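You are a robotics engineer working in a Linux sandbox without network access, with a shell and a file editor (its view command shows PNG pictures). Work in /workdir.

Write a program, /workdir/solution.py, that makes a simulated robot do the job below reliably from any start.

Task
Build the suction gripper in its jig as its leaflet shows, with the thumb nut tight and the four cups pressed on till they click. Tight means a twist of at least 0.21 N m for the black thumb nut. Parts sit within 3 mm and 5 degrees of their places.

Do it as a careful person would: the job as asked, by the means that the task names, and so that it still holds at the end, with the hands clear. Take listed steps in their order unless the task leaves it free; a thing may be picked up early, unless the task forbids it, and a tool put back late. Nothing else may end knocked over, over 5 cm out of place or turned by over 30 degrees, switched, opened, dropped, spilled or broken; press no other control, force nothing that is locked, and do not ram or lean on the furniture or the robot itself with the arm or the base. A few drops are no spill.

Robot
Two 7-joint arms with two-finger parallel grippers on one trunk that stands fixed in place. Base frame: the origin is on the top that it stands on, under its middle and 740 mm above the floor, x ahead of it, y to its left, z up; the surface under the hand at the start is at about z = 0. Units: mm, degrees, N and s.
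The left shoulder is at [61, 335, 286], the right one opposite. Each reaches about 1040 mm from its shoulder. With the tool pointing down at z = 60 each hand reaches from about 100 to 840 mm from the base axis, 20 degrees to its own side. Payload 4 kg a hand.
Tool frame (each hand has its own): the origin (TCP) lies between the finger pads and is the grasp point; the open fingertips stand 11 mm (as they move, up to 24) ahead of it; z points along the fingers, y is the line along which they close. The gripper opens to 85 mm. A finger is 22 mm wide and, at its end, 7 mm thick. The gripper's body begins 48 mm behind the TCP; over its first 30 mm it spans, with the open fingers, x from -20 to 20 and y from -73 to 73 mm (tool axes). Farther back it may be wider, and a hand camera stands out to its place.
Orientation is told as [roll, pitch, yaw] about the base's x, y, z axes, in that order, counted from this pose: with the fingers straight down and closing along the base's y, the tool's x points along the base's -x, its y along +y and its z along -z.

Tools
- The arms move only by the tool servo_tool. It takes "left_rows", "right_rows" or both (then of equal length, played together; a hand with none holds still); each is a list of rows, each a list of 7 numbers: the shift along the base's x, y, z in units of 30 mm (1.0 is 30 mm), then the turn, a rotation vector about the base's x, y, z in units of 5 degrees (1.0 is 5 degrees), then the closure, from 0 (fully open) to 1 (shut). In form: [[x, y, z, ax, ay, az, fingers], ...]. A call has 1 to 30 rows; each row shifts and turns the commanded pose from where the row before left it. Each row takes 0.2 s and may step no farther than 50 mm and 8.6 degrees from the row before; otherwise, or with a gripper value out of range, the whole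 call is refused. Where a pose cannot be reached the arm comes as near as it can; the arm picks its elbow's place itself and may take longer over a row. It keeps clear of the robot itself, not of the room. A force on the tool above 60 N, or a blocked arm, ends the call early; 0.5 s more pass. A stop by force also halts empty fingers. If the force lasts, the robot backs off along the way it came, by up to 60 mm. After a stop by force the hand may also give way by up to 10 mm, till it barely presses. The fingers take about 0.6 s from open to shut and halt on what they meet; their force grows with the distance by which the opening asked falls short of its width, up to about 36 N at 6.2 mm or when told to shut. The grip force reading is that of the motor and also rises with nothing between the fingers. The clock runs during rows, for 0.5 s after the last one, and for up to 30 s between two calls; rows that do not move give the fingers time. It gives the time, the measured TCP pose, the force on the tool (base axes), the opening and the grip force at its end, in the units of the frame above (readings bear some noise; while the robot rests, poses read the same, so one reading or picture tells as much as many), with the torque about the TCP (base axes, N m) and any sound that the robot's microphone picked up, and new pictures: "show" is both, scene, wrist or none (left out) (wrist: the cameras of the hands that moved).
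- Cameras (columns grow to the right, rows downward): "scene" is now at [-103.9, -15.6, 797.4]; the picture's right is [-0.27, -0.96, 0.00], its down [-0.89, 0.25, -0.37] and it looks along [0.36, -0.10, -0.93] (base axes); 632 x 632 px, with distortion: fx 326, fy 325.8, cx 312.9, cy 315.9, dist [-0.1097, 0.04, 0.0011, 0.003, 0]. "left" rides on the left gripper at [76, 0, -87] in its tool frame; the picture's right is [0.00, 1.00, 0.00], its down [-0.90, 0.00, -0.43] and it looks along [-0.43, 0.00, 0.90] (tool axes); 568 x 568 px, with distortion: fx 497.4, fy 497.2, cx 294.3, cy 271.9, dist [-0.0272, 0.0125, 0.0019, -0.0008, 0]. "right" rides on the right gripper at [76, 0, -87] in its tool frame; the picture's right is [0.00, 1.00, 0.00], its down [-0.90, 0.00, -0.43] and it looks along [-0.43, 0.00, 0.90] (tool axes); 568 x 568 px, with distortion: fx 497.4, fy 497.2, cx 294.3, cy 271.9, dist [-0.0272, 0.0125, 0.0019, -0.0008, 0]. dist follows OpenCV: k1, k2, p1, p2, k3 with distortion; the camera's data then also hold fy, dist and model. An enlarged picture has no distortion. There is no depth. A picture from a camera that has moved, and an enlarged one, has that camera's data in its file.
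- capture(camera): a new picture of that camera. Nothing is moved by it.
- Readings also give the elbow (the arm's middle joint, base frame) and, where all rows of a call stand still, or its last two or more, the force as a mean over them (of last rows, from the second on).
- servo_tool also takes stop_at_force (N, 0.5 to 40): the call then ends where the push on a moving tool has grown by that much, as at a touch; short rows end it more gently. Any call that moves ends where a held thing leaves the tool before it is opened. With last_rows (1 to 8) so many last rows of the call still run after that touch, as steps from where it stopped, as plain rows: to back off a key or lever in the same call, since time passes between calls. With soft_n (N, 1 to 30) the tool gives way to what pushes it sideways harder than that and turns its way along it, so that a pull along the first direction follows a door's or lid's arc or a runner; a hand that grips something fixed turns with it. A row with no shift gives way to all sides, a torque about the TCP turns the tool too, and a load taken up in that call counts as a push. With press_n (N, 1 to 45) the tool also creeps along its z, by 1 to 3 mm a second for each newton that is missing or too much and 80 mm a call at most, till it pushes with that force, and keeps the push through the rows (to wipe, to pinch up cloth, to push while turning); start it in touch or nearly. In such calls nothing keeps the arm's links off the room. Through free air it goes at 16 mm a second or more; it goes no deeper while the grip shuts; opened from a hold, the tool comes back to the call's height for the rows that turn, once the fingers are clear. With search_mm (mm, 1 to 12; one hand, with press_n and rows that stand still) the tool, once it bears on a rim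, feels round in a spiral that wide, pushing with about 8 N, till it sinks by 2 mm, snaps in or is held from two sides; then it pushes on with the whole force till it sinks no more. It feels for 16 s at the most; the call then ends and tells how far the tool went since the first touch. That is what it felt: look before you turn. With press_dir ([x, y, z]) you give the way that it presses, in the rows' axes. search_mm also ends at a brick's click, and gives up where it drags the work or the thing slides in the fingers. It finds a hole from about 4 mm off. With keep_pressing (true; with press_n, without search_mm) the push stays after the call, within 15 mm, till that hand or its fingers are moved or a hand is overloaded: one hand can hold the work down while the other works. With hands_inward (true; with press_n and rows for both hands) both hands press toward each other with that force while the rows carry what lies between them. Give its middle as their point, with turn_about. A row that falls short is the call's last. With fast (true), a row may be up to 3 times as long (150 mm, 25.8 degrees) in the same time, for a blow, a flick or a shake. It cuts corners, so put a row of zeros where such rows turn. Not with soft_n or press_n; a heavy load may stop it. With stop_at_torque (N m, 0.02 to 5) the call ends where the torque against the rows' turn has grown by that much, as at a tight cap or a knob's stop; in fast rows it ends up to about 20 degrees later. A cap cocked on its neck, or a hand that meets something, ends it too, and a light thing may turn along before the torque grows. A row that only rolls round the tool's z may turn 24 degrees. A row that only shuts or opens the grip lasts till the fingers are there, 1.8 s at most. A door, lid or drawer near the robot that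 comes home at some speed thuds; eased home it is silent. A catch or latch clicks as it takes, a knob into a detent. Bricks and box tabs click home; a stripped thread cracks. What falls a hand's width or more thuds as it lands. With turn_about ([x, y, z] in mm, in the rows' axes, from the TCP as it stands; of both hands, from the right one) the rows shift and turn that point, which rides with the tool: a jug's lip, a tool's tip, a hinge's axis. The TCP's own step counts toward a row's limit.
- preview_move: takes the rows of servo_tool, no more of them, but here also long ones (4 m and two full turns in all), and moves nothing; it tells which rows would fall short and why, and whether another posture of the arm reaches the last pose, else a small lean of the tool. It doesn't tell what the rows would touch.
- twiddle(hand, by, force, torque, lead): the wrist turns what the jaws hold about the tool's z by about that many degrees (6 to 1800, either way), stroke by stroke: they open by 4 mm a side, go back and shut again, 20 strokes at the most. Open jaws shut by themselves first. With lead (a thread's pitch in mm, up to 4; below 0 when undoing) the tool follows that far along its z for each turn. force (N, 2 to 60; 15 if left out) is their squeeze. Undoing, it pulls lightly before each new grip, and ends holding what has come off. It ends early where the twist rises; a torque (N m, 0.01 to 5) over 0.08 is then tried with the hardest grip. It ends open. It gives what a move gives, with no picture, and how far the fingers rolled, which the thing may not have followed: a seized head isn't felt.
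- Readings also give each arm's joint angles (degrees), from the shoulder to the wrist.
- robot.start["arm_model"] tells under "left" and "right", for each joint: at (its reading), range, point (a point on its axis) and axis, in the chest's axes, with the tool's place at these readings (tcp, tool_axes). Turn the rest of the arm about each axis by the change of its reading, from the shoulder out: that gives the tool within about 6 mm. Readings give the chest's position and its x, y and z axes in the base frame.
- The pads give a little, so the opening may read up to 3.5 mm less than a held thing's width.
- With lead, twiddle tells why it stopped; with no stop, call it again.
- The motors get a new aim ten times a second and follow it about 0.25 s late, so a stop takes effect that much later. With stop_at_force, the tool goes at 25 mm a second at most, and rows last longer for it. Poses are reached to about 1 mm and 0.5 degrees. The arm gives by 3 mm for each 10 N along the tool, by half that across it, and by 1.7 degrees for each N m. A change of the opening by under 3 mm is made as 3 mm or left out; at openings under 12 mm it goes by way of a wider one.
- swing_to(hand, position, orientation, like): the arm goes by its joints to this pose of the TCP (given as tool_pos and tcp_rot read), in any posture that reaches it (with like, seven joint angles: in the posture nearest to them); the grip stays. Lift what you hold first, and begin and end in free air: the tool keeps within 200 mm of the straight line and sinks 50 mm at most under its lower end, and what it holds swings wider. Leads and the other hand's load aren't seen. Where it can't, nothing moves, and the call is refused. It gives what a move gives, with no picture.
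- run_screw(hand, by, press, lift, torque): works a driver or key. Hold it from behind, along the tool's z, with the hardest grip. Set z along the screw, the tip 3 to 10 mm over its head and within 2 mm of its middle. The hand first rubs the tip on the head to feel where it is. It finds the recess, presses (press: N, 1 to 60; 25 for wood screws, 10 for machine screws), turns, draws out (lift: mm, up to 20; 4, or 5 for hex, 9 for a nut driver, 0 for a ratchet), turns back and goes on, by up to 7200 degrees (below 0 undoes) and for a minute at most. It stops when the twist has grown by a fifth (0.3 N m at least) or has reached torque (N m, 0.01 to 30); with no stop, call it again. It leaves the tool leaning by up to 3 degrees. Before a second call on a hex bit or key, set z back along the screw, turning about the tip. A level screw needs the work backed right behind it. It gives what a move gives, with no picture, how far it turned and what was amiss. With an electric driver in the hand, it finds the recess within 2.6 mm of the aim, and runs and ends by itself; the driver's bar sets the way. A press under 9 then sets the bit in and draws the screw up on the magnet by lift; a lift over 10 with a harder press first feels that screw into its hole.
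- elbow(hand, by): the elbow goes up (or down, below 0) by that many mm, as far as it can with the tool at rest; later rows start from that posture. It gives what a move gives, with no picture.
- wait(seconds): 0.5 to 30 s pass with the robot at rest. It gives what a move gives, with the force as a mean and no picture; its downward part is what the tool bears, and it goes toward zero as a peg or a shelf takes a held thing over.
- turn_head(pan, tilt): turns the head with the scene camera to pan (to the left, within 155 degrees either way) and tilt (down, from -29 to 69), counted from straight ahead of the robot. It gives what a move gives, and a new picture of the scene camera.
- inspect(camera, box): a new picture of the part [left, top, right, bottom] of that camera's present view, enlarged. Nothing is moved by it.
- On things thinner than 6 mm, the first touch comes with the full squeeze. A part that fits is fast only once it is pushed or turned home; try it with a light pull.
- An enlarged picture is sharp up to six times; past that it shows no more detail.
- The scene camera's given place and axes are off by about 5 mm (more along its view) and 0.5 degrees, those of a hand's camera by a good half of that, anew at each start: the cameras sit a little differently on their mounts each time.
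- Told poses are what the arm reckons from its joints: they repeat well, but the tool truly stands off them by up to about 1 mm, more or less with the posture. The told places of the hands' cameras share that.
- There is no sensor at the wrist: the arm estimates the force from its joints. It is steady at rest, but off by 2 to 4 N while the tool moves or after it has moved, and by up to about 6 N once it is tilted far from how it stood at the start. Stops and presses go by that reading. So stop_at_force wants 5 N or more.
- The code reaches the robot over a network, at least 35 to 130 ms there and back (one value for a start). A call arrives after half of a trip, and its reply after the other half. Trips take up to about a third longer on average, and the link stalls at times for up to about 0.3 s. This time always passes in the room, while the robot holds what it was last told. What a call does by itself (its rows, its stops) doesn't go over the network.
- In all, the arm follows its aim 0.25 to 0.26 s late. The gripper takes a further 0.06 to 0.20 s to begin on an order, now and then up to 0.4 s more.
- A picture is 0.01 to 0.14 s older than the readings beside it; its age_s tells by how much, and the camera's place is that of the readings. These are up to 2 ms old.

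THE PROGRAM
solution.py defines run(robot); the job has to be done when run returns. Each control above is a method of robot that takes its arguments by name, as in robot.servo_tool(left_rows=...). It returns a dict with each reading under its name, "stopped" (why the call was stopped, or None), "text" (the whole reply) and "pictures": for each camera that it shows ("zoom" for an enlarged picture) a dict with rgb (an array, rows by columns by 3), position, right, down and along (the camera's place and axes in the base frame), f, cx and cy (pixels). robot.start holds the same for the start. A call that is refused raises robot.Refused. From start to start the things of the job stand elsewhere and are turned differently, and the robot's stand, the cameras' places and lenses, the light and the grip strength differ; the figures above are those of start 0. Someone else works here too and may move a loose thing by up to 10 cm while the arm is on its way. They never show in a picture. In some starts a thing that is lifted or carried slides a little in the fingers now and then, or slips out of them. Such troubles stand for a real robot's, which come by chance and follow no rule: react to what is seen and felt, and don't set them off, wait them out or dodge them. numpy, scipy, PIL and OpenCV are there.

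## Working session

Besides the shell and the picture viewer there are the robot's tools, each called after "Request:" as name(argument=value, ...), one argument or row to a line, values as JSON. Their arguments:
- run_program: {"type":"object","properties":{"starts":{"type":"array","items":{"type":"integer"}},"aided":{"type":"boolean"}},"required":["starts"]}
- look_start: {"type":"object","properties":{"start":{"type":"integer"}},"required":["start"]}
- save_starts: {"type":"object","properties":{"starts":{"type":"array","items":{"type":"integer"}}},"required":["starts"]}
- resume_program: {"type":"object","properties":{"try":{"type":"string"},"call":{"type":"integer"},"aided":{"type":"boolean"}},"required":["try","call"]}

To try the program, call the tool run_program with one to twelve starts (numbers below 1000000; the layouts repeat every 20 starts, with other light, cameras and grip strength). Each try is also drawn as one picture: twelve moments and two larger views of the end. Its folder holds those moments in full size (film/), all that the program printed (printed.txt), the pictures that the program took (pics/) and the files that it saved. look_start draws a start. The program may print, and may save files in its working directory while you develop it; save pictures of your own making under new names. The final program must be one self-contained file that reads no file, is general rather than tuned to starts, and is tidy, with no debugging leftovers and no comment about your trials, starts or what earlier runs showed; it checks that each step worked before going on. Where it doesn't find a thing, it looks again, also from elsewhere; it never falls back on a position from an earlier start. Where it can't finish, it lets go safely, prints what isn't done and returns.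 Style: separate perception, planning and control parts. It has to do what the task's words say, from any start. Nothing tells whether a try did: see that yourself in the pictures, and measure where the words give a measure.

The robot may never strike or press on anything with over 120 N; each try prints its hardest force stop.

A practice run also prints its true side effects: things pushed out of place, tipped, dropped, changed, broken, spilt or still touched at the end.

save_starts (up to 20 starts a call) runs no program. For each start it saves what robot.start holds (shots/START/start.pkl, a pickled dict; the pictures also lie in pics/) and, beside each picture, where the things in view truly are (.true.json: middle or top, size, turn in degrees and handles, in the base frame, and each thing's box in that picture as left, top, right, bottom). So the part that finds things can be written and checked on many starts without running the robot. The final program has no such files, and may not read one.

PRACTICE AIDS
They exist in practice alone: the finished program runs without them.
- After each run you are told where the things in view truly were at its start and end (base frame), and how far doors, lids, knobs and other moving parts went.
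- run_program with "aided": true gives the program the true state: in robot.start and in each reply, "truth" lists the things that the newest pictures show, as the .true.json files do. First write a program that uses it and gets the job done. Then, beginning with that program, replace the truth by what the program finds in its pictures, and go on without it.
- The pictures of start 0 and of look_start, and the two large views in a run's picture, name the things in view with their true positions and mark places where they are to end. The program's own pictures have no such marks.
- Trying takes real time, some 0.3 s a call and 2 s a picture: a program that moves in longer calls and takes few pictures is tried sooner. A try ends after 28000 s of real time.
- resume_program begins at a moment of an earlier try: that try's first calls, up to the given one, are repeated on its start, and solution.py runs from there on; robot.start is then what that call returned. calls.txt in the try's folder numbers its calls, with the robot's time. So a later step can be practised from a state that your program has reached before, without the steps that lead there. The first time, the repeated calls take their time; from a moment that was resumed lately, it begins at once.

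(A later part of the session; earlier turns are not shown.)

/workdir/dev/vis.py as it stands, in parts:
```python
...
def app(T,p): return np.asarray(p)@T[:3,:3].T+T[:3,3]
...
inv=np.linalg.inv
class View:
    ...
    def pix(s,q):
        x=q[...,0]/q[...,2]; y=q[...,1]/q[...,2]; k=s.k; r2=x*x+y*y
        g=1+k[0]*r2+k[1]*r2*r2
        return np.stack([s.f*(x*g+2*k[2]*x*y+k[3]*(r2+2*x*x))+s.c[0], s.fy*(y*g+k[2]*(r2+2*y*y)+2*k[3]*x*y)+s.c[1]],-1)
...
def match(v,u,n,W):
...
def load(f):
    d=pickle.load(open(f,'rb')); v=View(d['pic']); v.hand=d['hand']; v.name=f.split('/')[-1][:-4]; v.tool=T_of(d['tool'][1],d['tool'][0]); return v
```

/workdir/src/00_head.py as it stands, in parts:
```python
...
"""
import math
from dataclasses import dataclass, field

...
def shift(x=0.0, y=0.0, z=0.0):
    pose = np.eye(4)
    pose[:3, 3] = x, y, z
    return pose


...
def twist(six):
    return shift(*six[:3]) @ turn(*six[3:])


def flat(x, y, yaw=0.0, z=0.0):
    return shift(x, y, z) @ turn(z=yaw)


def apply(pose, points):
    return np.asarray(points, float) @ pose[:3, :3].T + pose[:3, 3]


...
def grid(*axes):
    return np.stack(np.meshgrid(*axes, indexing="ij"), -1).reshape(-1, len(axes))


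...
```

View /workdir/start0/pics/000_scene.png

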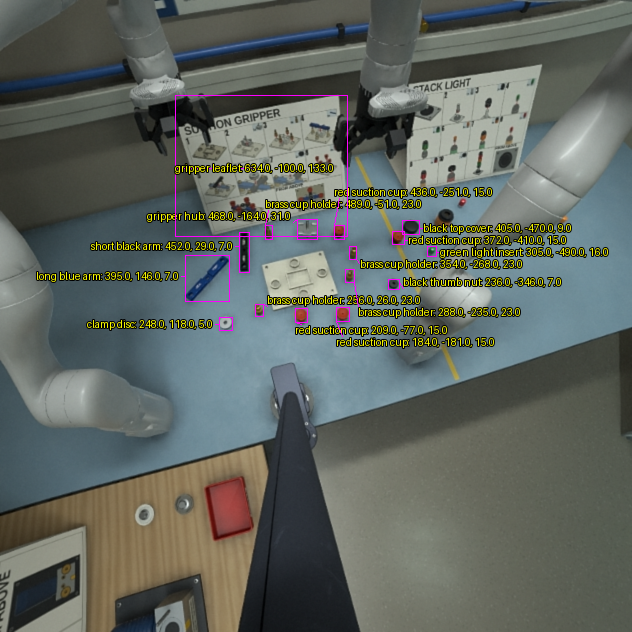

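```bash
cd /workdir && cat > dev/t0.py <<'E'
import pickle,glob,cv2,numpy as np
rows=[]
for f in ['109','112','117']:
    d=pickle.load(open(f'/workdir/runs/008_start{f}/data.pkl','rb'))
    P=[p for p in d['pics'] if p['tag']=='survey']
    rows.append(np.vstack([p['pic']['rgb'] for p in P]))
    print(f,[(p['tag'],p['cam']) for p in d['pics']].__len__(), d['jig'])
cv2.imwrite('/tmp/a.png',np.hstack(rows)[...,::-1])
print(d['truth'][0]); print([t['name'] for t in d['truth']])
print({k:v for k,v in P[0]['pic'].items() if k!='rgb'})
s=pickle.load(open('shots/0/start.pkl','rb')); print(s.keys()); print(s['arm_model']['left'])
E
python3 dev/t0.py
```

```text
109 16 [270.   0.   0.]
112 14 [ 320. -100.    0.]
117 15 [320. -50.   0.]
{'name': 'gripper hub', 'centre': [318.0, 217.0, 31.0], 'size': [56.0, 42.0, 61.0], 'yaw': 73.0, 'tilt': 0, 'foot_top_z': [0.0, 61.0]}
['gripper hub', 'brass cup holder', 'brass cup holder', 'brass cup holder', 'brass cup holder', 'long blue arm', 'short black arm', 'clamp disc', 'black thumb nut', 'red suction cup', 'red suction cup', 'red suction cup', 'red suction cup', 'gripper leaflet', 'black top cover', 'green light insert', 'orange lens', 'black terminal base', 'red light insert', 'scrap tray', 'torn diaphragm', 'new diaphragm']
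{'position': array([-94.,   0., 804.]), 'right': array([ 7.e-04, -1.e+00,  0.e+00]), 'down': array([-8.825e-01, -7.000e-04, -4.704e-01]), 'along': array([ 4.704e-01,  4.000e-04, -8.825e-01]), 'f': 734.8, 'cx': 505.6, 'cy': 264.3, 'age_s': 0.045}
dict_keys(['stopped', 'text', 'time_s', 'left_tool_pos', 'left_tcp_rot', 'left_contact_force', 'left_torque', 'left_grip_width', 'left_grip_force', 'left_joint angles', 'left_elbow', 'right_tool_pos', 'right_tcp_rot', 'right_contact_force', 'right_torque', 'right_grip_width', 'right_grip_force', 'right_joint angles', 'right_elbow', 'chest position', 'chest axes', 'head pan, tilt', 'pictures', 'arm_model'])
{'at': [12.52, 34.84, -30.02, 59.74, 16.59, 89.28, 141.88], 'range': [[-175.0, 175.0], [-126.0, 126.0], [-175.0, 175.0], [2.0, 145.0], [-175.0, 175.0], [-117.0, 117.0], [-175.0, 175.0]], 'point': [[60.0, 330.0, -128.3], [61.2, 335.2, 0.0], [179.9, 315.4, 172.7], [293.4, 284.6, 347.2], [453.6, 151.1, 346.2], [536.9, 85.6, 344.8], [536.6, 85.5, 177.3]], 'axis': [[0.0, 0.0, -1.0], [0.2168, 0.9762, 0.0], [0.5577, -0.1238, 0.8208], [0.5885, 0.7563, -0.2857], [0.7866, -0.6173, -0.0136], [0.6173, 0.7867, -0.0003], [-0.001, 0.0003, -1.0]], 'slides': [False, False, False, False, False, False, False], 'tcp': [536.5, 85.5, 35.3], 'tool_axes': [[-1.0, 0.0, 0.001], [0.0, 1.0, 0.0003], [-0.001, 0.0003, -1.0]]}
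```

View /tmp/a.png

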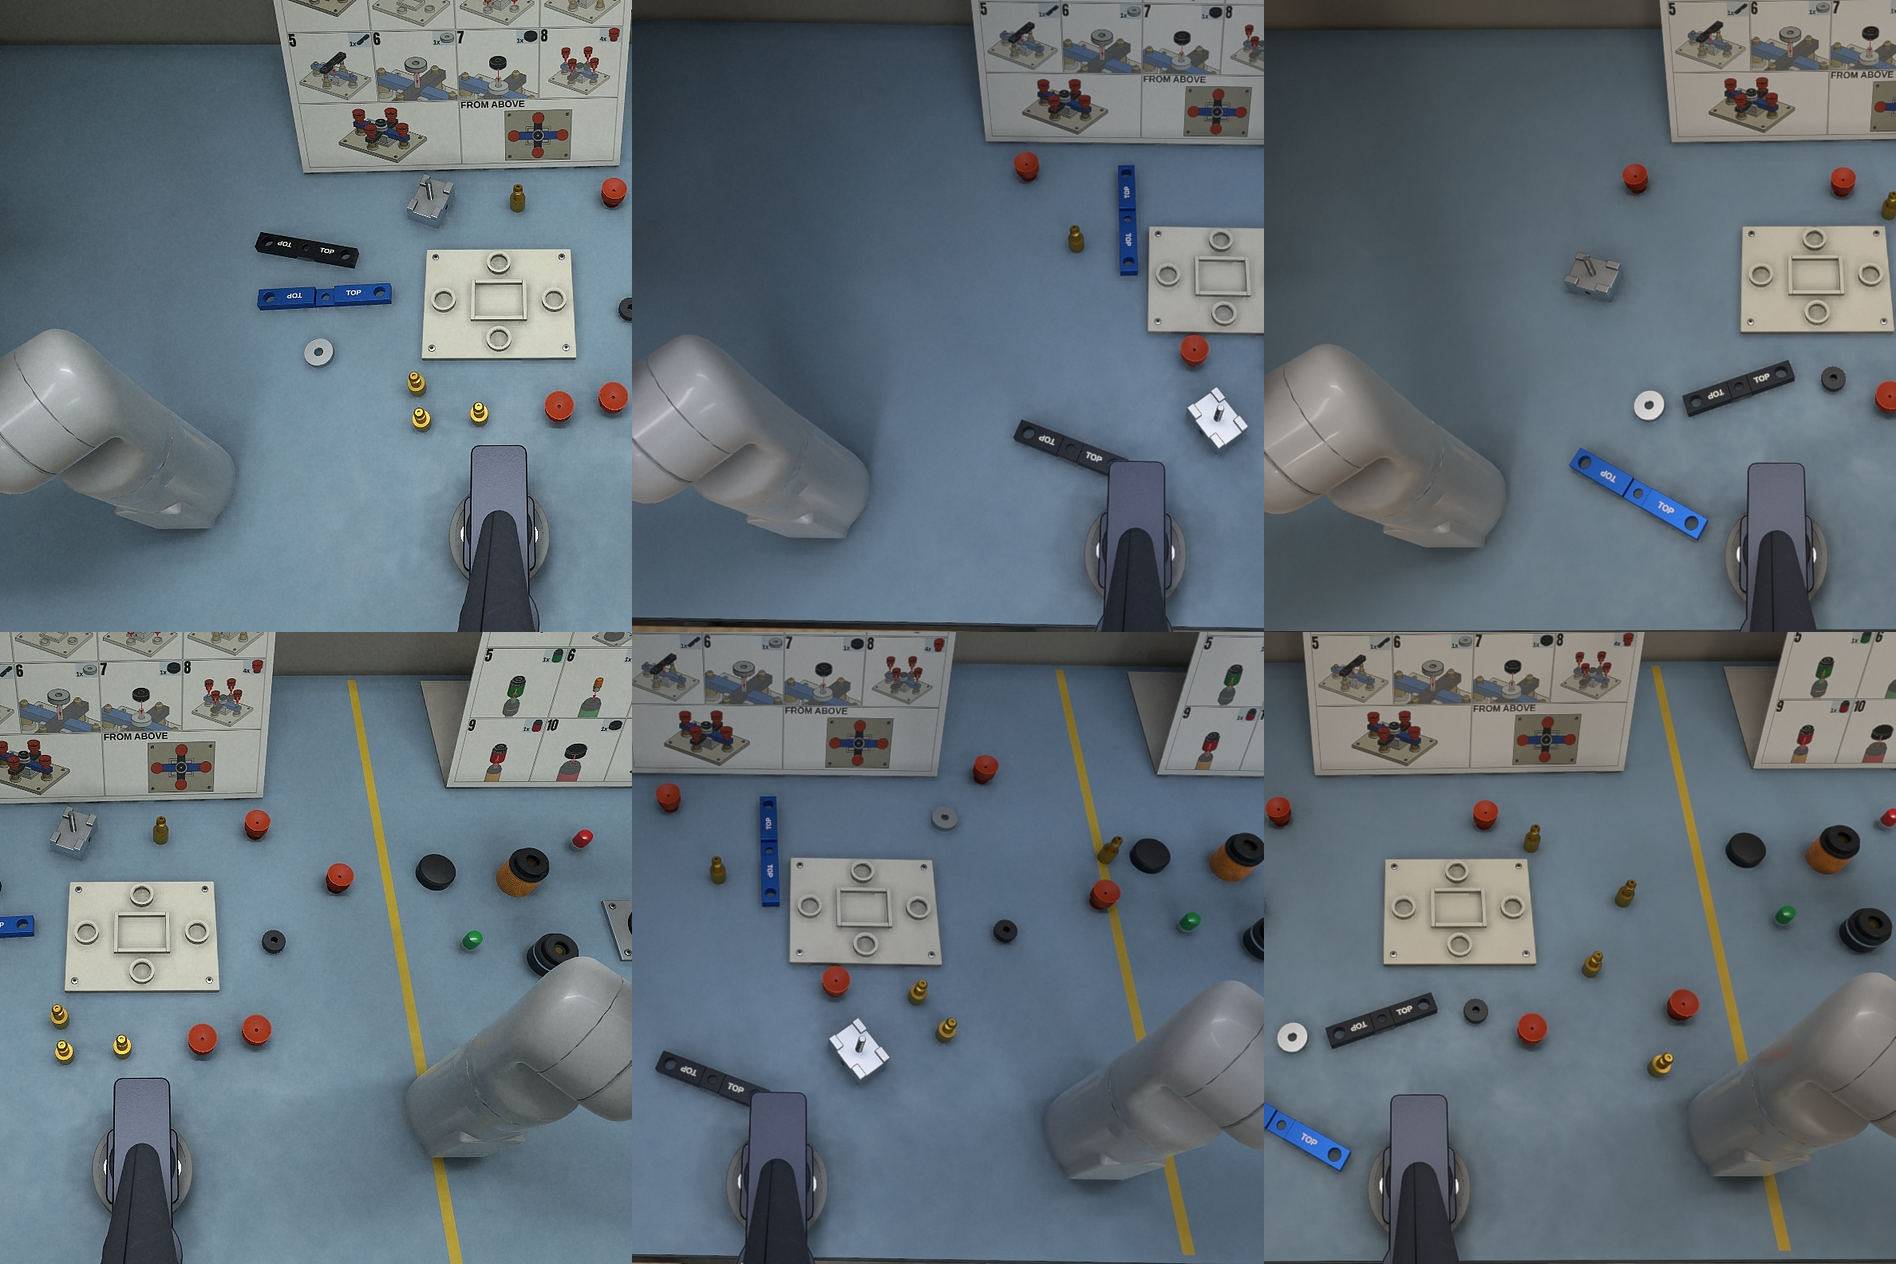

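```bash
cd /workdir && cat > src/10_shapes.py <<'E'


def outline_of(x0, y0, x1, y1, z):
    corners = [(x0, y0, z), (x1, y0, z), (x1, y1, z), (x0, y1, z)]
    return [(corners[i - 1], corners[i]) for i in range(4)]


def posts_of(x0, y0, x1, y1, z0, z1):
    return [((x, y, z0), (x, y, z1)) for x in (x0, x1) for y in (y0, y1)]


def line_points(a, b, step):
    """Points along a line, each with its direction."""
    a, b = np.array(a, float), np.array(b, float)
    count = max(1, round(norm(b - a) / step))
    points = a + np.outer((np.arange(count) + 0.5) / count, b - a)
    return np.hstack([points, np.tile((b - a) / norm(b - a), (count, 1))])


def ring_points(x, y, z, radius, step):
    """Points round a level circle, each with its direction."""
    count = max(12, round(2 * np.pi * radius / step))
    angle = (np.arange(count) + 0.5) * 2 * np.pi / count
    cos, sin, level = np.cos(angle), np.sin(angle), np.zeros(count)
    return np.column_stack([x + radius * cos, y + radius * sin, z + level, -sin, cos, level])


class Shape:
    """A solid of boxes and turned bodies less bores, with the edges that pictures show of it.

    A box is (low corner, high corner), a turned body (x, y, [(radius, z), ...]), a bore
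    (x, y, radius, floor) and a ring (x, y, z, radius).
    """

    SIGHT_STEPS = np.concatenate([np.arange(0.4, 4.0, 0.6), np.arange(4.0, 60.0, 2.5)])

    def __init__(self, boxes=(), turned=(), bores=(), lines=(), rings=(), step=1.5):
        self.boxes = [np.sort(np.array(box, float), axis=0) for box in boxes]
        self.turned = [(x, y, np.array(profile, float)) for x, y, profile in turned]
        self.bores, self.step = bores, step
        self.walls = [(x, y, low, high) for x, y, profile in self.turned
                      for low, high in zip(profile, profile[1:]) if high[1] - low[1] > 2.5]
        self.creases = np.vstack([np.zeros((0, 6))] + [line_points(*l, step) for l in lines]
                                 + [ring_points(*r, step) for r in rings])
        self.pieces = [grid(*box.T) for box in self.boxes]
        self.pieces += [np.vstack([ring_points(x, y, z, r, 3.0)[:, :3] for r, z in pair])
                        for x, y, profile in self.turned for pair in zip(profile, profile[1:])]
        corners = np.vstack(self.pieces)
        self.low, self.high = corners.min(0), corners.max(0)
        self.middle = (self.low + self.high) / 2

    def contains(self, points, margin=0.1):
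        x, y, z = np.moveaxis(points, -1, 0)
        inside = np.zeros(x.shape, bool)
        for low, high in self.boxes:
            inside |= np.all((points > low + margin) & (points < high - margin), -1)
        for cx, cy, profile in self.turned:
            radius = np.interp(z, profile[:, 1], profile[:, 0]) - margin
            inside |= ((z > profile[0, 1] + margin) & (z < profile[-1, 1] - margin)
                       & (np.hypot(x - cx, y - cy) < radius))
        for cx, cy, radius, floor in self.bores:
            inside &= (np.hypot(x - cx, y - cy) > radius + margin) | (z < floor - margin)
        return inside

    def edges(self, eye):
        """The edge points seen from an eye in the shape's frame, and their directions."""
        found = [self.creases]
        for x, y, (r0, z0), (r1, z1) in self.walls:
            radius_at_eye = r0 + (r1 - r0) * (eye[2] - z0) / (z1 - z0)
            cosine = radius_at_eye / max(math.hypot(eye[0] - x, eye[1] - y), 1e-6)
            if abs(cosine) < 0.98:
                for side in (-1, 1):
                    angle = math.atan2(eye[1] - y, eye[0] - x) + side * math.acos(cosine)
                    cos, sin = math.cos(angle), math.sin(angle)
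                    found.append(line_points((x + r0 * cos, y + r0 * sin, z0),
                                             (x + r1 * cos, y + r1 * sin, z1), self.step))
        found = np.vstack(found)
        sight = eye - found[:, :3]
        sight /= norm(sight, axis=1, keepdims=True)
        rays = found[:, None, :3] + sight[:, None] * self.SIGHT_STEPS[:, None]
        found = found[~self.contains(rays).any(1)]
        return found[:, :3], found[:, 3:]

    @cached_property
    def skin(self):
        """Points spread over the surface."""
        found = []
        for low, high in self.boxes:
            axes = [np.linspace(a, b, int((b - a) / 5) + 2) for a, b in zip(low, high)]
            points = grid(*axes)
            found.append(points[np.any(np.isclose(points, low) | np.isclose(points, high), 1)])
        for x, y, profile in self.turned:
            for low, high in zip(profile, profile[1:]):
                for radius, z in np.linspace(low, high, int(norm(high - low) / 5) + 2):
                    found.append(ring_points(x, y, z, radius, 5.0)[:, :3])
        return np.vstack(found)


RING_PLACES = [(66.0, 0.0), (-66.0, 0.0), (0.0, 50.0), (0.0, -50.0)]
CORNERS = [(1, 1), (1, -1), (-1, 1), (-1, -1)]


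def jig_shape():
    outer, inner, plate, frame, ring = (33.15, 26.15), (28.6, 21.6), 10.0, 16.7, 18.0
    boxes = [((-90, -72, 0), (90, 72, plate))]
    for side in (-1, 1):
        boxes.append(((-outer[0], side * inner[1], 0), (outer[0], side * outer[1], frame)))
        boxes.append(((side * inner[0], -outer[1], 0), (side * outer[0], outer[1], frame)))
    lines = outline_of(-90, -72, 90, 72, plate - 0.5)
    for x, y in (outer, inner):
        lines += outline_of(-x, -y, x, y, plate) + outline_of(-x, -y, x, y, frame)
    circles = [(ring, 14.5), (plate, 14.5), (ring, 11.5), (ring - 1.4, 10.4), (plate, 10.4)]
    rings = [(x, y, z, radius) for x, y in RING_PLACES for z, radius in circles]
    rings += [(78 * i, 60 * j, 12.0, 3.8) for i, j in CORNERS]
    bores = [(x, y, radius, floor) for x, y in RING_PLACES
             for radius, floor in ((10.4, plate), (11.5, ring - 1.4))]
    turned = [(x, y, [(14.5, plate - 1), (14.5, ring)]) for x, y in RING_PLACES]
    return Shape(boxes, turned, bores, lines, rings, step=2.5)


def hub_shape():
    x, y, body, top = 27.75, 20.75, 22.0, 28.0
    blocks = [(12.1 * i, 12.2 * j, x * i, y * j) for i, j in CORNERS]
    boxes = [((-x, -y, 0), (x, y, body))] + [((a, b, 0), (c, d, top)) for a, b, c, d in blocks]
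    lines = outline_of(-x, -y, x, y, 0) + posts_of(-x, -y, x, y, 0, top)
    lines += [line for block in blocks for line in outline_of(*block, top)]
    for side in (-1, 1):
        lines.append(((-12.1, side * y, body), (12.1, side * y, body)))
        lines.append(((side * x, -12.2, body), (side * x, 12.2, body)))
    stud = [(4.0, body), (4.0, 59.8), (3.0, 61.0)]
    return Shape(boxes, [(0, 0, stud)], lines=lines, rings=[(0, 0, 61.0, 3.0)])


def arm_shape(half_length, hole_place, notch_up):
    x, y, top, notch = half_length - 0.13, 10.86, 14.0, 11.55
    web = (0.0, 6.85) if notch_up else (7.15, top)
    whole, cut, floor = (0.0, top, web[1]) if notch_up else (top, 0.0, web[0])
    boxes = [((side * notch, -y, 0), (side * x, y, top)) for side in (-1, 1)]
    boxes.append(((-x, -y, web[0]), (x, y, web[1])))
    lines = (outline_of(notch, -y, x, y, cut) + outline_of(-x, -y, -notch, y, cut)
             + outline_of(-x, -y, x, y, whole) + outline_of(-notch, -y, notch, y, floor)
             + posts_of(-x, -y, x, y, 0, top) + posts_of(-notch, -y, notch, y, floor, cut))
    rings = [(side * hole_place, 0, z, 7.0) for side in (-1, 1) for z in (0, top)]
    rings += [(0, 0, z, 5.0) for z in web]
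    bores = [(-hole_place, 0, 7.0, -1), (hole_place, 0, 7.0, -1), (0, 0, 5.0, -1)]
    return Shape(boxes, (), bores, lines, rings, step=2.0)


def round_shape(profile, circles, bores=()):
    return Shape(turned=[(0, 0, profile)], bores=[(0, 0, *bore) for bore in bores],
                 rings=[(0, 0, z, radius) for radius, z in circles], step=1.0)


def holder_shape():
    profile = [(9.93, 0), (9.93, 21.3), (6.04, 21.31), (6.04, 43), (4.02, 46)]
    return round_shape(profile, [profile[0], profile[1], profile[3], profile[4], (1.93, 46)])


def disc_shape():
    profile = [(17, 0), (17, 8.55), (16.55, 9)]
    return round_shape(profile, [(17, 0.3), (16.8, 8.8), (4.9, 8.7), (4.9, 0.3)], [(4.9, -1)])


def nut_shape():
    profile = [(10, 0), (10, 4), (13.7, 4.01), (13.7, 14)]
    circles = [profile[0], profile[2], profile[3], (4.41, 14), (4.41, 0)]
    return round_shape(profile, circles, [(4.41, -1)])


def cup_shape():
    profile = [(10.55, 0), (10.55, 10), (15.03, 14.4), (11.1, 17.5), (15.55, 21.4),
               (11.1, 23.9), (16.05, 30)]
    return round_shape(profile, profile[::2] + [(1.92, 24.5)], [(15.0, 24.4)])


def finger_reach(width):
    """How far the fingertips stand ahead of the TCP at this opening."""
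    return 24.3 - 57 * (1 - math.sqrt(1 - ((width / 2 - 5.5) / 57) ** 2))


def hand_boxes(width):
    """The fingers, the gripper's body and the camera, as boxes in the tool's frame."""
    tip, pad = finger_reach(width), width / 2
    boxes = [((-20, -50, -80), (20, 50, -48)), ((-46, -46, -260), (46, 46, -75)),
             ((40, -46, -125), (100, 46, -70))]
    for side in (-1, 1):
        boxes += [((-11, side * pad, tip - 7), (11, side * (pad + 7), tip)),
                  ((-11, side * pad, tip - 38), (11, side * (pad + 13), tip - 7)),
                  ((-20, side * pad, -70), (20, side * (pad + 31), tip - 36))]
    return [np.sort(np.array(box, float), axis=0) for box in boxes]


@dataclass(frozen=True, eq=False)
class Kind:
    """What is known of a thing beforehand."""
    name: str
    shape: Shape
    colour: str
    girth: float            # half the width of its outline
    yaw_step: float = 0.0   # the step of a search through its yaw; 0 for round things


JIG = Kind("jig", jig_shape(), "pale", 72.0, 2.0)
HUB = Kind("hub", hub_shape(), "pale", 22.0, 6.0)
HOLDER = Kind("cup holder", holder_shape(), "brass", 10.0)
LONG_ARM = Kind("long blue arm", arm_shape(79.0, 66.0, True), "blue", 12.0, 3.0)
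SHORT_ARM = Kind("short black arm", arm_shape(63.0, 50.0, False), "dark", 12.0, 3.0)
DISC = Kind("clamp disc", disc_shape(), "pale", 16.0)
NUT = Kind("thumb nut", nut_shape(), "dark", 14.0)
CUP = Kind("suction cup", cup_shape(), "red", 16.0)


@dataclass(eq=False)
class Thing:
    kind: Kind
    pose: np.ndarray
    score: float = 0.0

    @property
    def middle(self):
        return apply(self.pose, self.kind.shape.middle)

    @property
    def skin(self):
        return apply(self.pose, self.kind.shape.skin)
E
sed -i 's/^from dataclasses import dataclass, field/from dataclasses import dataclass, field\nfrom functools import cached_property/' src/00_head.py
cat > dev/lib.py <<'E'
import glob,pickle,sys,time
src=''.join(open(f).read() for f in sorted(glob.glob('/workdir/src/*.py')))
open('/tmp/all_src.py','w').write(src)
sys.path.insert(0,'/tmp')
from all_src import *
KN={'gripper hub':HUB,'brass cup holder':HOLDER,'long blue arm':LONG_ARM,'short black arm':SHORT_ARM,'clamp disc':DISC,'black thumb nut':NUT,'red suction cup':CUP}
def things(truth):
    return [Thing(KN[t['name']],flat(t['centre'][0],t['centre'][1],t['yaw'])) for t in truth if t['name'] in KN]
def sheet(ims,out='/tmp/a.png',cols=3,size=None):
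    ims=[cv2.resize(i,(size,size),interpolation=cv2.INTER_AREA) if size else i for i in ims]
    ims=[np.dstack([i]*3) if i.ndim==2 else i for i in ims]
    while len(ims)%cols: ims.append(0*ims[0])
    cv2.imwrite(out,np.vstack([np.hstack(ims[i:i+cols]) for i in range(0,len(ims),cols)])[...,::-1])
E
cat > dev/t_col.py <<'E'
from lib import *
from vis import View as V0, app
import collections
S=collections.defaultdict(list)
for f in sorted(glob.glob('/workdir/runs/008*/data.pkl')):
    d=pickle.load(open(f,'rb')); T=things(d['truth'])+[Thing(JIG,flat(*d['jig'][:2],90))]
    for p in d['pics']:
        v=V0(p['pic']); im=np.log(cv2.GaussianBlur(v.rgb.astype(np.float32),(0,0),1.2)+6)
        a=im[...,0]-im[...,2]; b=im[...,1]-(im[...,0]+im[...,2])/2; L=im.mean(2)
        h,e=np.histogram(a[abs(b)<.12],np.arange(-.7,-.08,.02)); a0=e[h.argmax()]+.01; tab=abs(a-a0)<.07; b0=np.median(b[tab])
        Lb=cv2.GaussianBlur(L*tab,(0,0),30)/(cv2.GaussianBlur(tab.astype(np.float32),(0,0),30)+1e-4)
        for t in T:
            m=np.zeros(a.shape,np.uint8)
            q=app(inv(v.T),t.middle)
            if q[2]<50: continue
            u=v.pix(q)
            if u.min()<30 or u.max()>a.shape[0]-30: continue
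            if p['tag']!='survey' and u[1]>400: continue
            for pc in t.kind.shape.pieces: cv2.fillConvexPoly(m,cv2.convexHull(v.pix(app(inv(v.T)@t.pose,pc)).astype(np.int32)),1)
            m=cv2.erode(m,np.ones((11,11) if p['tag']=='survey' else (25,25),np.uint8))>0
            if m.sum()<10: continue
            S[t.kind.name,p['tag']=='survey'].append([np.median(a[m]-a0),np.median(a[m]-a0)/-a0,np.median(b[m]-b0),np.median((L-Lb)[m]),a0])
for k in sorted(S): print(k,len(S[k]),*[np.percentile(np.array(S[k])[:,i],[0,10,50,90,100]).round(2) for i in range(4)])
E
cd dev && python3 t_col.py
```

```text
('clamp disc', False) 8 [0.21 0.23 0.25 0.26 0.27] [0.61 0.88 1.02 1.26 1.45] [-0.04 -0.03 -0.02 -0.01 -0.01] [-0.01  0.1   0.25  0.7   0.81]
('clamp disc', True) 7 [0.2  0.21 0.23 0.25 0.25] [0.68 0.7  0.74 1.11 1.11] [-0.03 -0.03 -0.02 -0.01 -0.01] [-0.1  -0.08 -0.02  0.27  0.45]
('cup holder', False) 39 [0.2  1.23 1.45 1.64 1.82] [0.97 3.22 4.81 6.5  7.12] [-0.01  0.26  0.33  0.4   0.43] [-1.24 -0.94 -0.74 -0.43  0.21]
('cup holder', True) 32 [0.14 0.21 1.1  1.38 1.53] [0.41 0.73 3.5  4.47 6.21] [0.   0.03 0.24 0.3  0.34] [-0.85 -0.79 -0.49 -0.27 -0.1 ]
('hub', False) 9 [0.02 0.19 0.24 0.25 0.26] [0.05 0.44 0.76 1.08 1.31] [-0.03 -0.03 -0.02 -0.01  0.  ] [-0.02  0.17  0.41  0.93  1.18]
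('hub', True) 12 [0.   0.02 0.24 0.25 0.26] [0.01 0.08 0.74 1.05 1.13] [-0.04 -0.04 -0.02 -0.   -0.  ] [-0.06 -0.05  0.02  0.68  0.69]
('jig', False) 38 [0.35 0.36 0.38 0.39 0.41] [0.9  0.99 1.4  1.73 2.17] [-0.    0.    0.    0.01  0.01] [0.22 0.26 0.35 0.41 0.92]
('jig', True) 11 [0.35 0.35 0.37 0.38 0.38] [1.06 1.06 1.25 1.69 1.69] [-0. -0. -0.  0.  0.] [0.33 0.33 0.36 0.37 0.38]
('long blue arm', False) 14 [-1.27 -1.24 -1.19 -1.01 -0.22] [-5.84 -5.52 -3.5  -2.84 -0.49] [0.   0.01 0.04 0.05 0.08] [-1.14 -0.84 -0.39 -0.2   0.15]
('long blue arm', True) 7 [-1.18 -1.14 -1.11 -1.07 -1.07] [-5.2  -4.87 -3.59 -3.19 -3.19] [-0.01 -0.01 -0.    0.02  0.02] [-0.86 -0.74 -0.64 -0.35 -0.2 ]
('short black arm', False) 13 [0.15 0.16 0.17 0.19 0.21] [0.43 0.48 0.76 0.87 1.09] [-0.05 -0.04 -0.03 -0.02 -0.02] [-1.07 -0.98 -0.9  -0.49 -0.35]
('short black arm', True) 9 [0.02 0.04 0.15 0.16 0.19] [0.06 0.15 0.43 0.72 0.81] [-0.05 -0.05 -0.03 -0.03 -0.03] [-1.44 -1.33 -1.04 -0.66 -0.65]
('suction cup', False) 35 [0.11 1.52 1.6  1.78 1.85] [ 0.54  3.89  6.14  8.93 10.3 ] [-0.33 -0.32 -0.31 -0.29 -0.02] [-1.09 -0.74 -0.54 -0.45 -0.38]
('suction cup', True) 34 [1.13 1.41 1.5  1.62 1.66] [3.76 4.19 5.   7.11 7.26] [-0.34 -0.33 -0.31 -0.29 -0.28] [-0.8  -0.67 -0.57 -0.45 -0.38]
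('thumb nut', False) 11 [0.09 0.19 0.23 0.24 0.3 ] [0.3  0.57 0.89 1.12 1.44] [-0.04 -0.03 -0.03 -0.01 -0.  ] [-1.23 -1.16 -0.74 -0.44 -0.41]
('thumb nut', True) 8 [0.02 0.1  0.2  0.22 0.22] [0.08 0.28 0.67 0.94 0.95] [-0.03 -0.03 -0.03 -0.02 -0.01] [-0.96 -0.95 -0.81 -0.53 -0.53]
```

```bash
cd /workdir && cat > src/20_view.py <<'E'


# =============================================================================
# Perception
# =============================================================================

def blurred(image, sigma):
    return cv2.GaussianBlur(image.astype(np.float32), (0, 0), sigma)


def sampled(image, pixels):
    """The image's values at an array of pixels of three axes."""
    pixels = pixels.astype(np.float32)
    return cv2.remap(image, pixels[..., 0], pixels[..., 1], cv2.INTER_LINEAR,
                     borderMode=cv2.BORDER_REPLICATE)


def round_kernel(radius):
    size = 2 * max(1, round(radius)) + 1
    return cv2.getStructuringElement(cv2.MORPH_ELLIPSE, (size, size))


class View:
    """A picture without distortion, its camera's pose, and a mask of what is hidden in it."""

    def __init__(self, rgb, pose, focal, centre):
        self.rgb, self.pose, self.focal, self.centre = rgb, pose, focal, np.array(centre, float)
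        self.hidden = np.zeros(rgb.shape[:2], bool)

    @classmethod
    def of(cls, picture, correction=np.eye(4)):
        pose = shift(*picture["position"])
        axes = np.column_stack([picture["right"], picture["down"], picture["along"]])
        pose[:3, :3] = Rotation.from_matrix(axes).as_matrix()
        return cls(picture["rgb"], pose @ correction, picture["f"], (picture["cx"], picture["cy"]))

    def shrunk(self, factor):
        size = [round(n * factor) for n in self.rgb.shape[1::-1]]
        factor = size[0] / self.rgb.shape[1]
        small = View(cv2.resize(self.rgb, size, interpolation=cv2.INTER_AREA), self.pose,
                     self.focal * factor, (self.centre + 0.5) * factor - 0.5)
        small.hidden = cv2.resize(self.hidden.astype(np.uint8), size) > 0
        return small

    @property
    def eye(self):
        return self.pose[:3, 3]

    def pixels_of(self, in_camera):
        return self.focal * in_camera[..., :2] / np.maximum(in_camera[..., 2:], 1.0) + self.centre

    def project(self, points):
        return self.pixels_of(apply(inv(self.pose), points))

    def point_at(self, pixels, height):
        """Where the sight through each pixel meets a level plane."""
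        level = (np.asarray(pixels, float) - self.centre) / self.focal
        sight = level @ self.pose[:3, :2].T + self.pose[:3, 2]
        return self.eye + sight * (height - self.eye[2]) / np.minimum(sight[..., 2:], -1e-3)

    def scale_at(self, point):
        """Pixels to the mm."""
        return self.focal / max(apply(inv(self.pose), point)[2], 1.0)

    def looked_up(self, mask, pixels):
        """The mask's value at each pixel; false outside the picture."""
        pixels = np.rint(pixels).astype(int)
        inside = np.clip(pixels, 2, np.array(mask.shape[::-1]) - 3)
        return mask[inside[..., 1], inside[..., 0]] & np.all(inside == pixels, -1)

    def shows(self, pixels):
        return self.looked_up(~self.hidden, pixels)

    def silhouette(self, pieces, pose):
        mask = np.zeros(self.hidden.shape, np.uint8)
        for piece in pieces:
            pixels = np.clip(self.project(apply(pose, piece)), -20000, 20000)
            cv2.fillConvexPoly(mask, cv2.convexHull(np.rint(pixels * 8).astype(np.int32)), 1, shift=3)
        return mask

    def hiding(self, pieces, pose, margin=3):
        """The same view with a body's outline masked."""
        other = copy.copy(self)
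        other.hidden = self.hidden | (cv2.dilate(self.silhouette(pieces, pose), round_kernel(margin)) > 0)
        return other

    def without(self, things, margin=3):
        view = self
        for thing in things:
            view = view.hiding(thing.kind.shape.pieces, thing.pose, margin)
        return view

    @cached_property
    def tones(self):
        """The picture on a scale on which its grain is about even."""
        return blurred(20 * np.sqrt(self.rgb + 8.0), 0.6)

    @cached_property
    def edge_field(self):
        """At each pixel twice the angle of the edge there, as a vector as long as it is clear."""
        image = blurred(self.tones, 0.7)
        dx, dy = (cv2.Sobel(image, cv2.CV_32F, *order, scale=1 / 8) for order in ((1, 0), (0, 1)))
        xx, yy, xy = (blurred(product.sum(2), 0.7) for product in (dx * dx, dy * dy, dx * dy))
        grain = 6 * np.median(xx + yy) + 8
        return np.dstack([yy - xx, -2 * xy]) / (xx + yy + grain)[..., None]

    @cached_property
    def colours(self):
        """Masks of the kit's colours, judged against the blue of the bench around."""
        light = np.log(blurred(self.rgb, 1.0) + 6)
        warmth = light[..., 0] - light[..., 2]
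        green = light[..., 1] - (light[..., 0] + light[..., 2]) / 2
        counts, steps = np.histogram(warmth[np.abs(green) < 0.12], np.arange(-0.7, -0.08, 0.02))
        usual = steps[counts.argmax()] + 0.01
        bench = (np.abs(warmth - usual) < 0.08) & (np.abs(green) < 0.12)
        reach = self.rgb.shape[0] / 20
        weight = blurred(bench, reach) + 1e-3

        def over_bench(channel):
            mean = channel[bench].mean() if bench.any() else 0.0
            return channel - mean - blurred((channel - mean) * bench, reach) / weight

        warmth, green, level = over_bench(warmth), over_bench(green), over_bench(light.mean(2))
        plain = (np.abs(green) < 0.12) & (warmth > -0.1) & (warmth < 0.6)
        masks = {"red": (warmth > 0.7) & (green < -0.14),
                 "brass": (warmth > 0.6) & (green > 0.08),
                 "blue": warmth < -0.45,
                 "dark": plain & (level < -0.25) & ((warmth > 0.1) | (level < -0.7)),
                 "pale": plain & (level > -0.45) & ((warmth > 0.11) | (level > 0.3))}
        masks["any"] = (np.any(list(masks.values()), 0) | (warmth > 0.2) | (np.abs(green) > 0.15))
        return masks

    def edges_of(self, shape, pose):
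        """A shape's edge points in sight: in its own frame, as pixels, and their pixel normals."""
        points, directions = shape.edges(apply(inv(pose), self.eye))
        pixels = self.project(apply(pose, points))
        along = self.project(apply(pose, points + 0.01 * directions)) - pixels
        along /= norm(along, axis=1, keepdims=True) + 1e-12
        return points, pixels, np.column_stack([along[:, 1], -along[:, 0]])


def doubled(normals):
    """Edge directions in the form of the edge field."""
    x, y = normals.T
    return np.column_stack([y * y - x * x, -2 * x * y])


def nearest_edges(view, pixels, normals, reach):
    """For each pixel the step along its normal to the likeliest edge, and that edge's strength."""
    steps = np.arange(-reach - 3, reach + 3.01, 0.5)
    line = pixels[:, None] + steps[:, None] * normals[:, None]
    beside = np.column_stack([-normals[:, 1], normals[:, 0]])[:, None]
    profile = np.mean([sampled(view.tones, line + side * beside) for side in range(-2, 3)], 0)
    slope = 2 * norm(gaussian_filter1d(profile, 1.5, axis=1, order=1), axis=2)
    is_peak = (slope >= np.roll(slope, 1, 1)) & (slope > np.roll(slope, -1, 1)) & (np.abs(steps) <= reach)
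    merit = np.sqrt(np.maximum(slope - 2, 0)) * is_peak * np.exp(-0.5 * (steps / (0.6 * reach)) ** 2)
    rows, best = np.arange(len(pixels)), merit.argmax(1).clip(1, len(steps) - 2)
    before, at, after = (slope[rows, best + k] for k in (-1, 0, 1))
    fraction = 0.25 * (before - after) / np.minimum(before - 2 * at + after, -1e-6)
    return steps[best] + fraction, np.where(merit[rows, best] > 0, at, 0.0)


def fit_edges(views, shape, placed, spread, reaches):
    """The parameters at which a shape's edges lie on those of the pictures.

    placed(parameters) gives the shape's pose for each view; spread is how far each
    parameter is expected to stray from 0, and reaches the search widths in pixels.
    """
    spread = np.array(spread, float)
    scaled = np.zeros(len(spread))
    for reach in reaches:
        matches = []
        for index, (view, pose) in enumerate(zip(views, placed(scaled * spread))):
            points, pixels, normals = view.edges_of(shape, pose)
            seen = view.shows(pixels)
            if seen.any():
                points, pixels, normals = points[seen], pixels[seen], normals[seen]
                steps, strength = nearest_edges(view, pixels, normals, reach)
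                matches.append((index, points, pixels + steps[:, None] * normals, normals,
                                np.minimum(strength / 12, 1.0)))
        if not matches:
            break

        def misfit(trial):
            poses = placed(trial * spread)
            return np.concatenate([((views[i].project(apply(poses[i], points)) - goal) * normals).sum(1)
                                   for i, points, goal, normals, _ in matches])

        error = misfit(scaled)
        slopes = np.column_stack([(misfit(scaled + 1e-4 * unit) - error) / 1e-4
                                  for unit in np.eye(len(spread))])
        trust = np.concatenate([match[4] for match in matches])
        step = np.zeros(len(spread))
        for attempt in range(6):
            tolerance = reach * (0.25 if attempt else 0.6)
            weighted = slopes.T * trust / (1 + ((error + slopes @ step) / tolerance) ** 2) / 10
            step = -np.linalg.solve(weighted @ slopes + np.eye(len(spread)), weighted @ error + scaled)
        scaled += step
    return scaled * spread


def edge_support(view, shape, pose):
    """How well the picture bears out a shape's edges, from 0 to 1; hidden ones count a little."""
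    _, pixels, normals = view.edges_of(shape, pose)
    seen = view.shows(pixels)
    if not seen.any():
        return 0.0
    agreement = (sampled(view.edge_field, pixels[None, seen])[0] * doubled(normals[seen])).sum()
    return float(agreement / max(seen.sum(), 0.5 * len(seen)))


ON_BENCH = (8.0, 8.0, 0.0, 0.0, 0.0, 8.0)


def refined(view, thing, spread=ON_BENCH, reach=2.5, axes=np.eye(4)):
    """The thing with its pose fitted to the picture.

    It may shift along and turn about the given axes by about spread; reach is in mm.
    """
    frame = axes.copy()
    frame[:3, 3] = thing.middle
    inside = inv(frame) @ thing.pose
    widest = max(reach * view.scale_at(thing.middle), 3.0)
    reaches = [widest, *np.geomspace(widest, 2.0, 5), 2.0]
    change = fit_edges([view], thing.kind.shape, lambda six: [frame @ twist(six) @ inside], spread, reaches)
    pose = frame @ twist(change) @ inside
    return Thing(thing.kind, pose, edge_support(view, thing.kind.shape, pose))


def colour_support(view, thing):
    """The share of a thing's outline that has its colour, less that share of a band around it."""
    body = view.silhouette(thing.kind.shape.pieces, thing.pose)
    scale = view.scale_at(thing.middle)
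    band = cv2.dilate(body, round_kernel(5 * scale)) > cv2.dilate(body, round_kernel(2 * scale))
    body, band, mask = (body > 0) & ~view.hidden, band & ~view.hidden, view.colours[thing.kind.colour]
    return float(mask[body].sum() / (body.sum() + 1) - mask[band].sum() / (band.sum() + 1))


def slid_to_match(view, thing, radius):
    """The thing, shifted on its level by up to radius to where the picture is most like it."""
    shape, scale = thing.kind.shape, view.scale_at(thing.middle)
    _, pixels, normals = view.edges_of(shape, thing.pose)
    middle = view.project(thing.middle)
    half = int(np.abs(pixels - middle).max() + 5 * scale + 2)
    corner = np.rint(middle).astype(int) - half
    patch = View(np.zeros((2 * half + 1, 2 * half + 1, 3)), view.pose, view.focal, view.centre - corner)
    body = patch.silhouette(shape.pieces, thing.pose)
    band = cv2.dilate(body, round_kernel(4 * scale)) - body
    edges = np.zeros(body.shape + (2,), np.float32)
    columns, rows = (np.rint(pixels).astype(int) - corner).T
    np.add.at(edges, (rows, columns), doubled(normals) / len(pixels))
    template = np.dstack([blurred(edges, 0.8), 0.5 * (body / body.sum() - band / band.sum())])

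    play = int(radius * scale) + 1
    layers = np.dstack([view.edge_field, view.colours[thing.kind.colour]]) * ~view.hidden[..., None]
    window = cv2.warpAffine(layers.astype(np.float32), np.column_stack([np.eye(2), play - corner]),
                            (len(body) + 2 * play,) * 2, flags=cv2.INTER_NEAREST)
    _, score, _, best = cv2.minMaxLoc(cv2.matchTemplate(window, template.astype(np.float32), cv2.TM_CCORR))
    offset = view.point_at(middle + np.array(best) - play, thing.middle[2]) - thing.middle
    return Thing(thing.kind, shift(*offset) @ thing.pose, score)


def found_near(view, kind, poses, radius):
    """The best fit of a kind within radius of any of these poses."""
    scale = view.scale_at(apply(poses[0], kind.shape.middle))
    coarse = view.shrunk(1.1 / scale) if scale > 1.5 else view
    best = max((slid_to_match(coarse, Thing(kind, pose), radius) for pose in poses),
               key=lambda thing: thing.score)
    best = refined(view, best)
    best.score = (2 * best.score + colour_support(view, best)) / 3
    return best


def colour_spots(view, kind):
    """The places where a patch of the kind's colour has about its width."""
    scale = view.scale_at(view.point_at(np.array(view.hidden.shape[::-1]) / 2, 0.0))
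    mask = (view.colours[kind.colour] & ~view.hidden).astype(np.uint8)
    mask = cv2.morphologyEx(cv2.medianBlur(mask, 3), cv2.MORPH_CLOSE, round_kernel(6 * scale))
    if kind is JIG:
        mask = cv2.morphologyEx(mask, cv2.MORPH_CLOSE, round_kernel(12 * scale))
    depth = blurred(cv2.distanceTransform(mask, cv2.DIST_L2, 5), 1.0)
    rows, columns = np.nonzero((depth >= cv2.dilate(depth, np.ones((7, 7)))) & (depth > 2))
    spots = []
    for index in np.argsort(-depth[rows, columns]):
        place = view.point_at((columns[index], rows[index]), kind.shape.middle[2])
        girth = depth[rows[index], columns[index]] / view.scale_at(place)
        if (0.5 * kind.girth < girth < 1.7 * kind.girth
                and all(norm(place - spot) > 25 + kind.girth / 2 for spot in spots)):
            spots.append(place)
    return spots


def found_anywhere(view, kind, wanted_at):
    """The fits of an upright kind at all patches of its colour in the wanted area, best first."""
    yaws = np.arange(0, 180, kind.yaw_step or 180)
    radius = 40 if kind in (LONG_ARM, SHORT_ARM) else 0.4 * kind.girth + 8
    found = [found_near(view, kind, [flat(spot[0], spot[1], yaw) for yaw in yaws], radius)
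             for spot in colour_spots(view, kind) if wanted_at(spot)]
    return sorted(found, key=lambda thing: -thing.score)
E
sed -i 's/^import math/import copy\nimport math/' src/00_head.py
cat > dev/t_sv.py <<'E'
from lib import *
ims=[]
for f in sorted(glob.glob('/workdir/runs/008*/data.pkl'))[int(sys.argv[1]):int(sys.argv[2])]:
    d=pickle.load(open(f,'rb')); T=things(d['truth'])+[Thing(JIG,flat(*d['jig'][:2],90))]
    for p in d['pics'][:2]:
        v=View.of(p['pic']); im=v.rgb.copy(); s=''
        for k in (JIG,HUB,HOLDER,LONG_ARM,SHORT_ARM,DISC,NUT,CUP):
            t0=time.time(); F=found_anywhere(v,k,lambda p:20<p[0]<600)
            good=[];bad=[]
            for t in F:
                e=min(norm(t.pose[:2,3]-u.pose[:2,3]) for u in T if u.kind is k)
                (good if e<18 else bad).append(round(t.score,2))
                if t.score>.35:
                    for u in v.edges_of(k.shape,t.pose)[1]: cv2.circle(im,tuple(np.rint(u).astype(int)),0,(0,255,0) if e<18 else (255,0,255))
            s+=f'\n  {k.name[-6:]} {good} | {len(bad)} {bad[:2]} {time.time()-t0:.1f}s'
        print(f[-12:-9],s.replace('\n',' ;'))
        C=v.colours; m=np.zeros_like(im); m[C['any']]=(0,90,0)
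        for k,c in dict(pale=(255,255,255),dark=(110,110,110),red=(255,0,0),brass=(255,200,0),blue=(0,0,255)).items(): m[C[k]]=c
        ims+=[im,m]
sheet(ims,cols=4,size=480)
E
cd dev && python3 t_sv.py 0 3
```

```text
104  ;  jig [0.87] | 2 [0.19, 0.18] 6.4s ;  hub [0.53] | 4 [0.27, 0.2] 1.5s ;  holder [] | 0 [] 0.0s ;  ue arm [0.8, 0.8] | 1 [0.46] 2.1s ;  ck arm [0.69, 0.69, 0.69] | 0 [] 1.9s ;  p disc [0.73] | 4 [0.33, 0.25] 0.1s ;  mb nut [] | 2 [0.45, 0.33] 0.1s ;  on cup [0.87, 0.83, 0.74] | 0 [] 0.1s
104  ;  jig [0.87] | 3 [0.21, 0.18] 8.3s ;  hub [0.52] | 6 [0.27, 0.23] 2.1s ;  holder [0.69, 0.69, 0.66, 0.61] | 11 [0.2, 0.13] 0.3s ;  ue arm [0.78, 0.78] | 0 [] 1.4s ;  ck arm [0.7, 0.7] | 5 [0.25, 0.18] 4.4s ;  p disc [0.71] | 4 [0.3, 0.26] 0.1s ;  mb nut [0.85] | 7 [0.44, 0.42] 0.2s ;  on cup [0.87, 0.83, 0.8, 0.73] | 1 [0.29] 0.1s
106  ;  jig [0.88] | 2 [0.23, 0.21] 6.2s ;  hub [0.72] | 4 [0.23, 0.21] 1.5s ;  holder [0.75] | 0 [] 0.0s ;  ue arm [0.81, 0.81, 0.81, 0.81] | 0 [] 2.8s ;  ck arm [0.74, 0.74, 0.51] | 1 [0.24] 2.4s ;  p disc [0.72] | 5 [0.39, 0.31] 0.1s ;  mb nut [] | 4 [0.47, 0.4] 0.1s ;  on cup [0.88, 0.87, 0.78] | 0 [] 0.1s
106  ;  jig [0.88] | 2 [0.2, 0.19] 6.2s ;  hub [0.72] | 5 [0.3, 0.24] 1.8s ;  holder [0.74, 0.67, 0.61, 0.29] | 11 [0.14, 0.14] 0.3s ;  ue arm [0.52] | 0 [] 0.7s ;  ck arm [0.73, 0.55, 0.47] | 7 [0.3, 0.26] 6.1s ;  p disc [0.71] | 6 [0.38, 0.29] 0.2s ;  mb nut [0.86] | 11 [0.47, 0.47] 0.3s ;  on cup [0.87, 0.87, 0.87] | 1 [0.35] 0.1s
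109  ;  jig [0.88] | 2 [0.22, 0.22] 6.2s ;  hub [0.58] | 6 [0.3, 0.23] 2.0s ;  holder [0.77, 0.76, 0.74, 0.7] | 0 [] 0.1s ;  ue arm [0.81, 0.52] | 1 [0.41] 2.0s ;  ck arm [0.68, 0.47, 0.46] | 4 [0.29, 0.22] 4.0s ;  p disc [0.84] | 4 [0.36, 0.3] 0.1s ;  mb nut [0.86] | 4 [0.46, 0.46] 0.1s ;  on cup [0.88, 0.88, 0.77] | 0 [] 0.1s
109  ;  jig [0.88] | 1 [0.2] 3.9s ;  hub [0.6] | 8 [0.37, 0.3] 2.5s ;  holder [0.76, 0.76, 0.74, 0.69] | 13 [0.19, 0.15] 0.4s ;  ue arm [] | 1 [0.23] 0.6s ;  ck arm [] | 10 [0.26, 0.25] 5.7s ;  p disc [] | 8 [0.34, 0.31] 0.2s ;  mb nut [0.86] | 8 [0.52, 0.49] 0.2s ;  on cup [0.88, 0.87, 0.79, 0.76] | 1 [0.26] 0.1s
```

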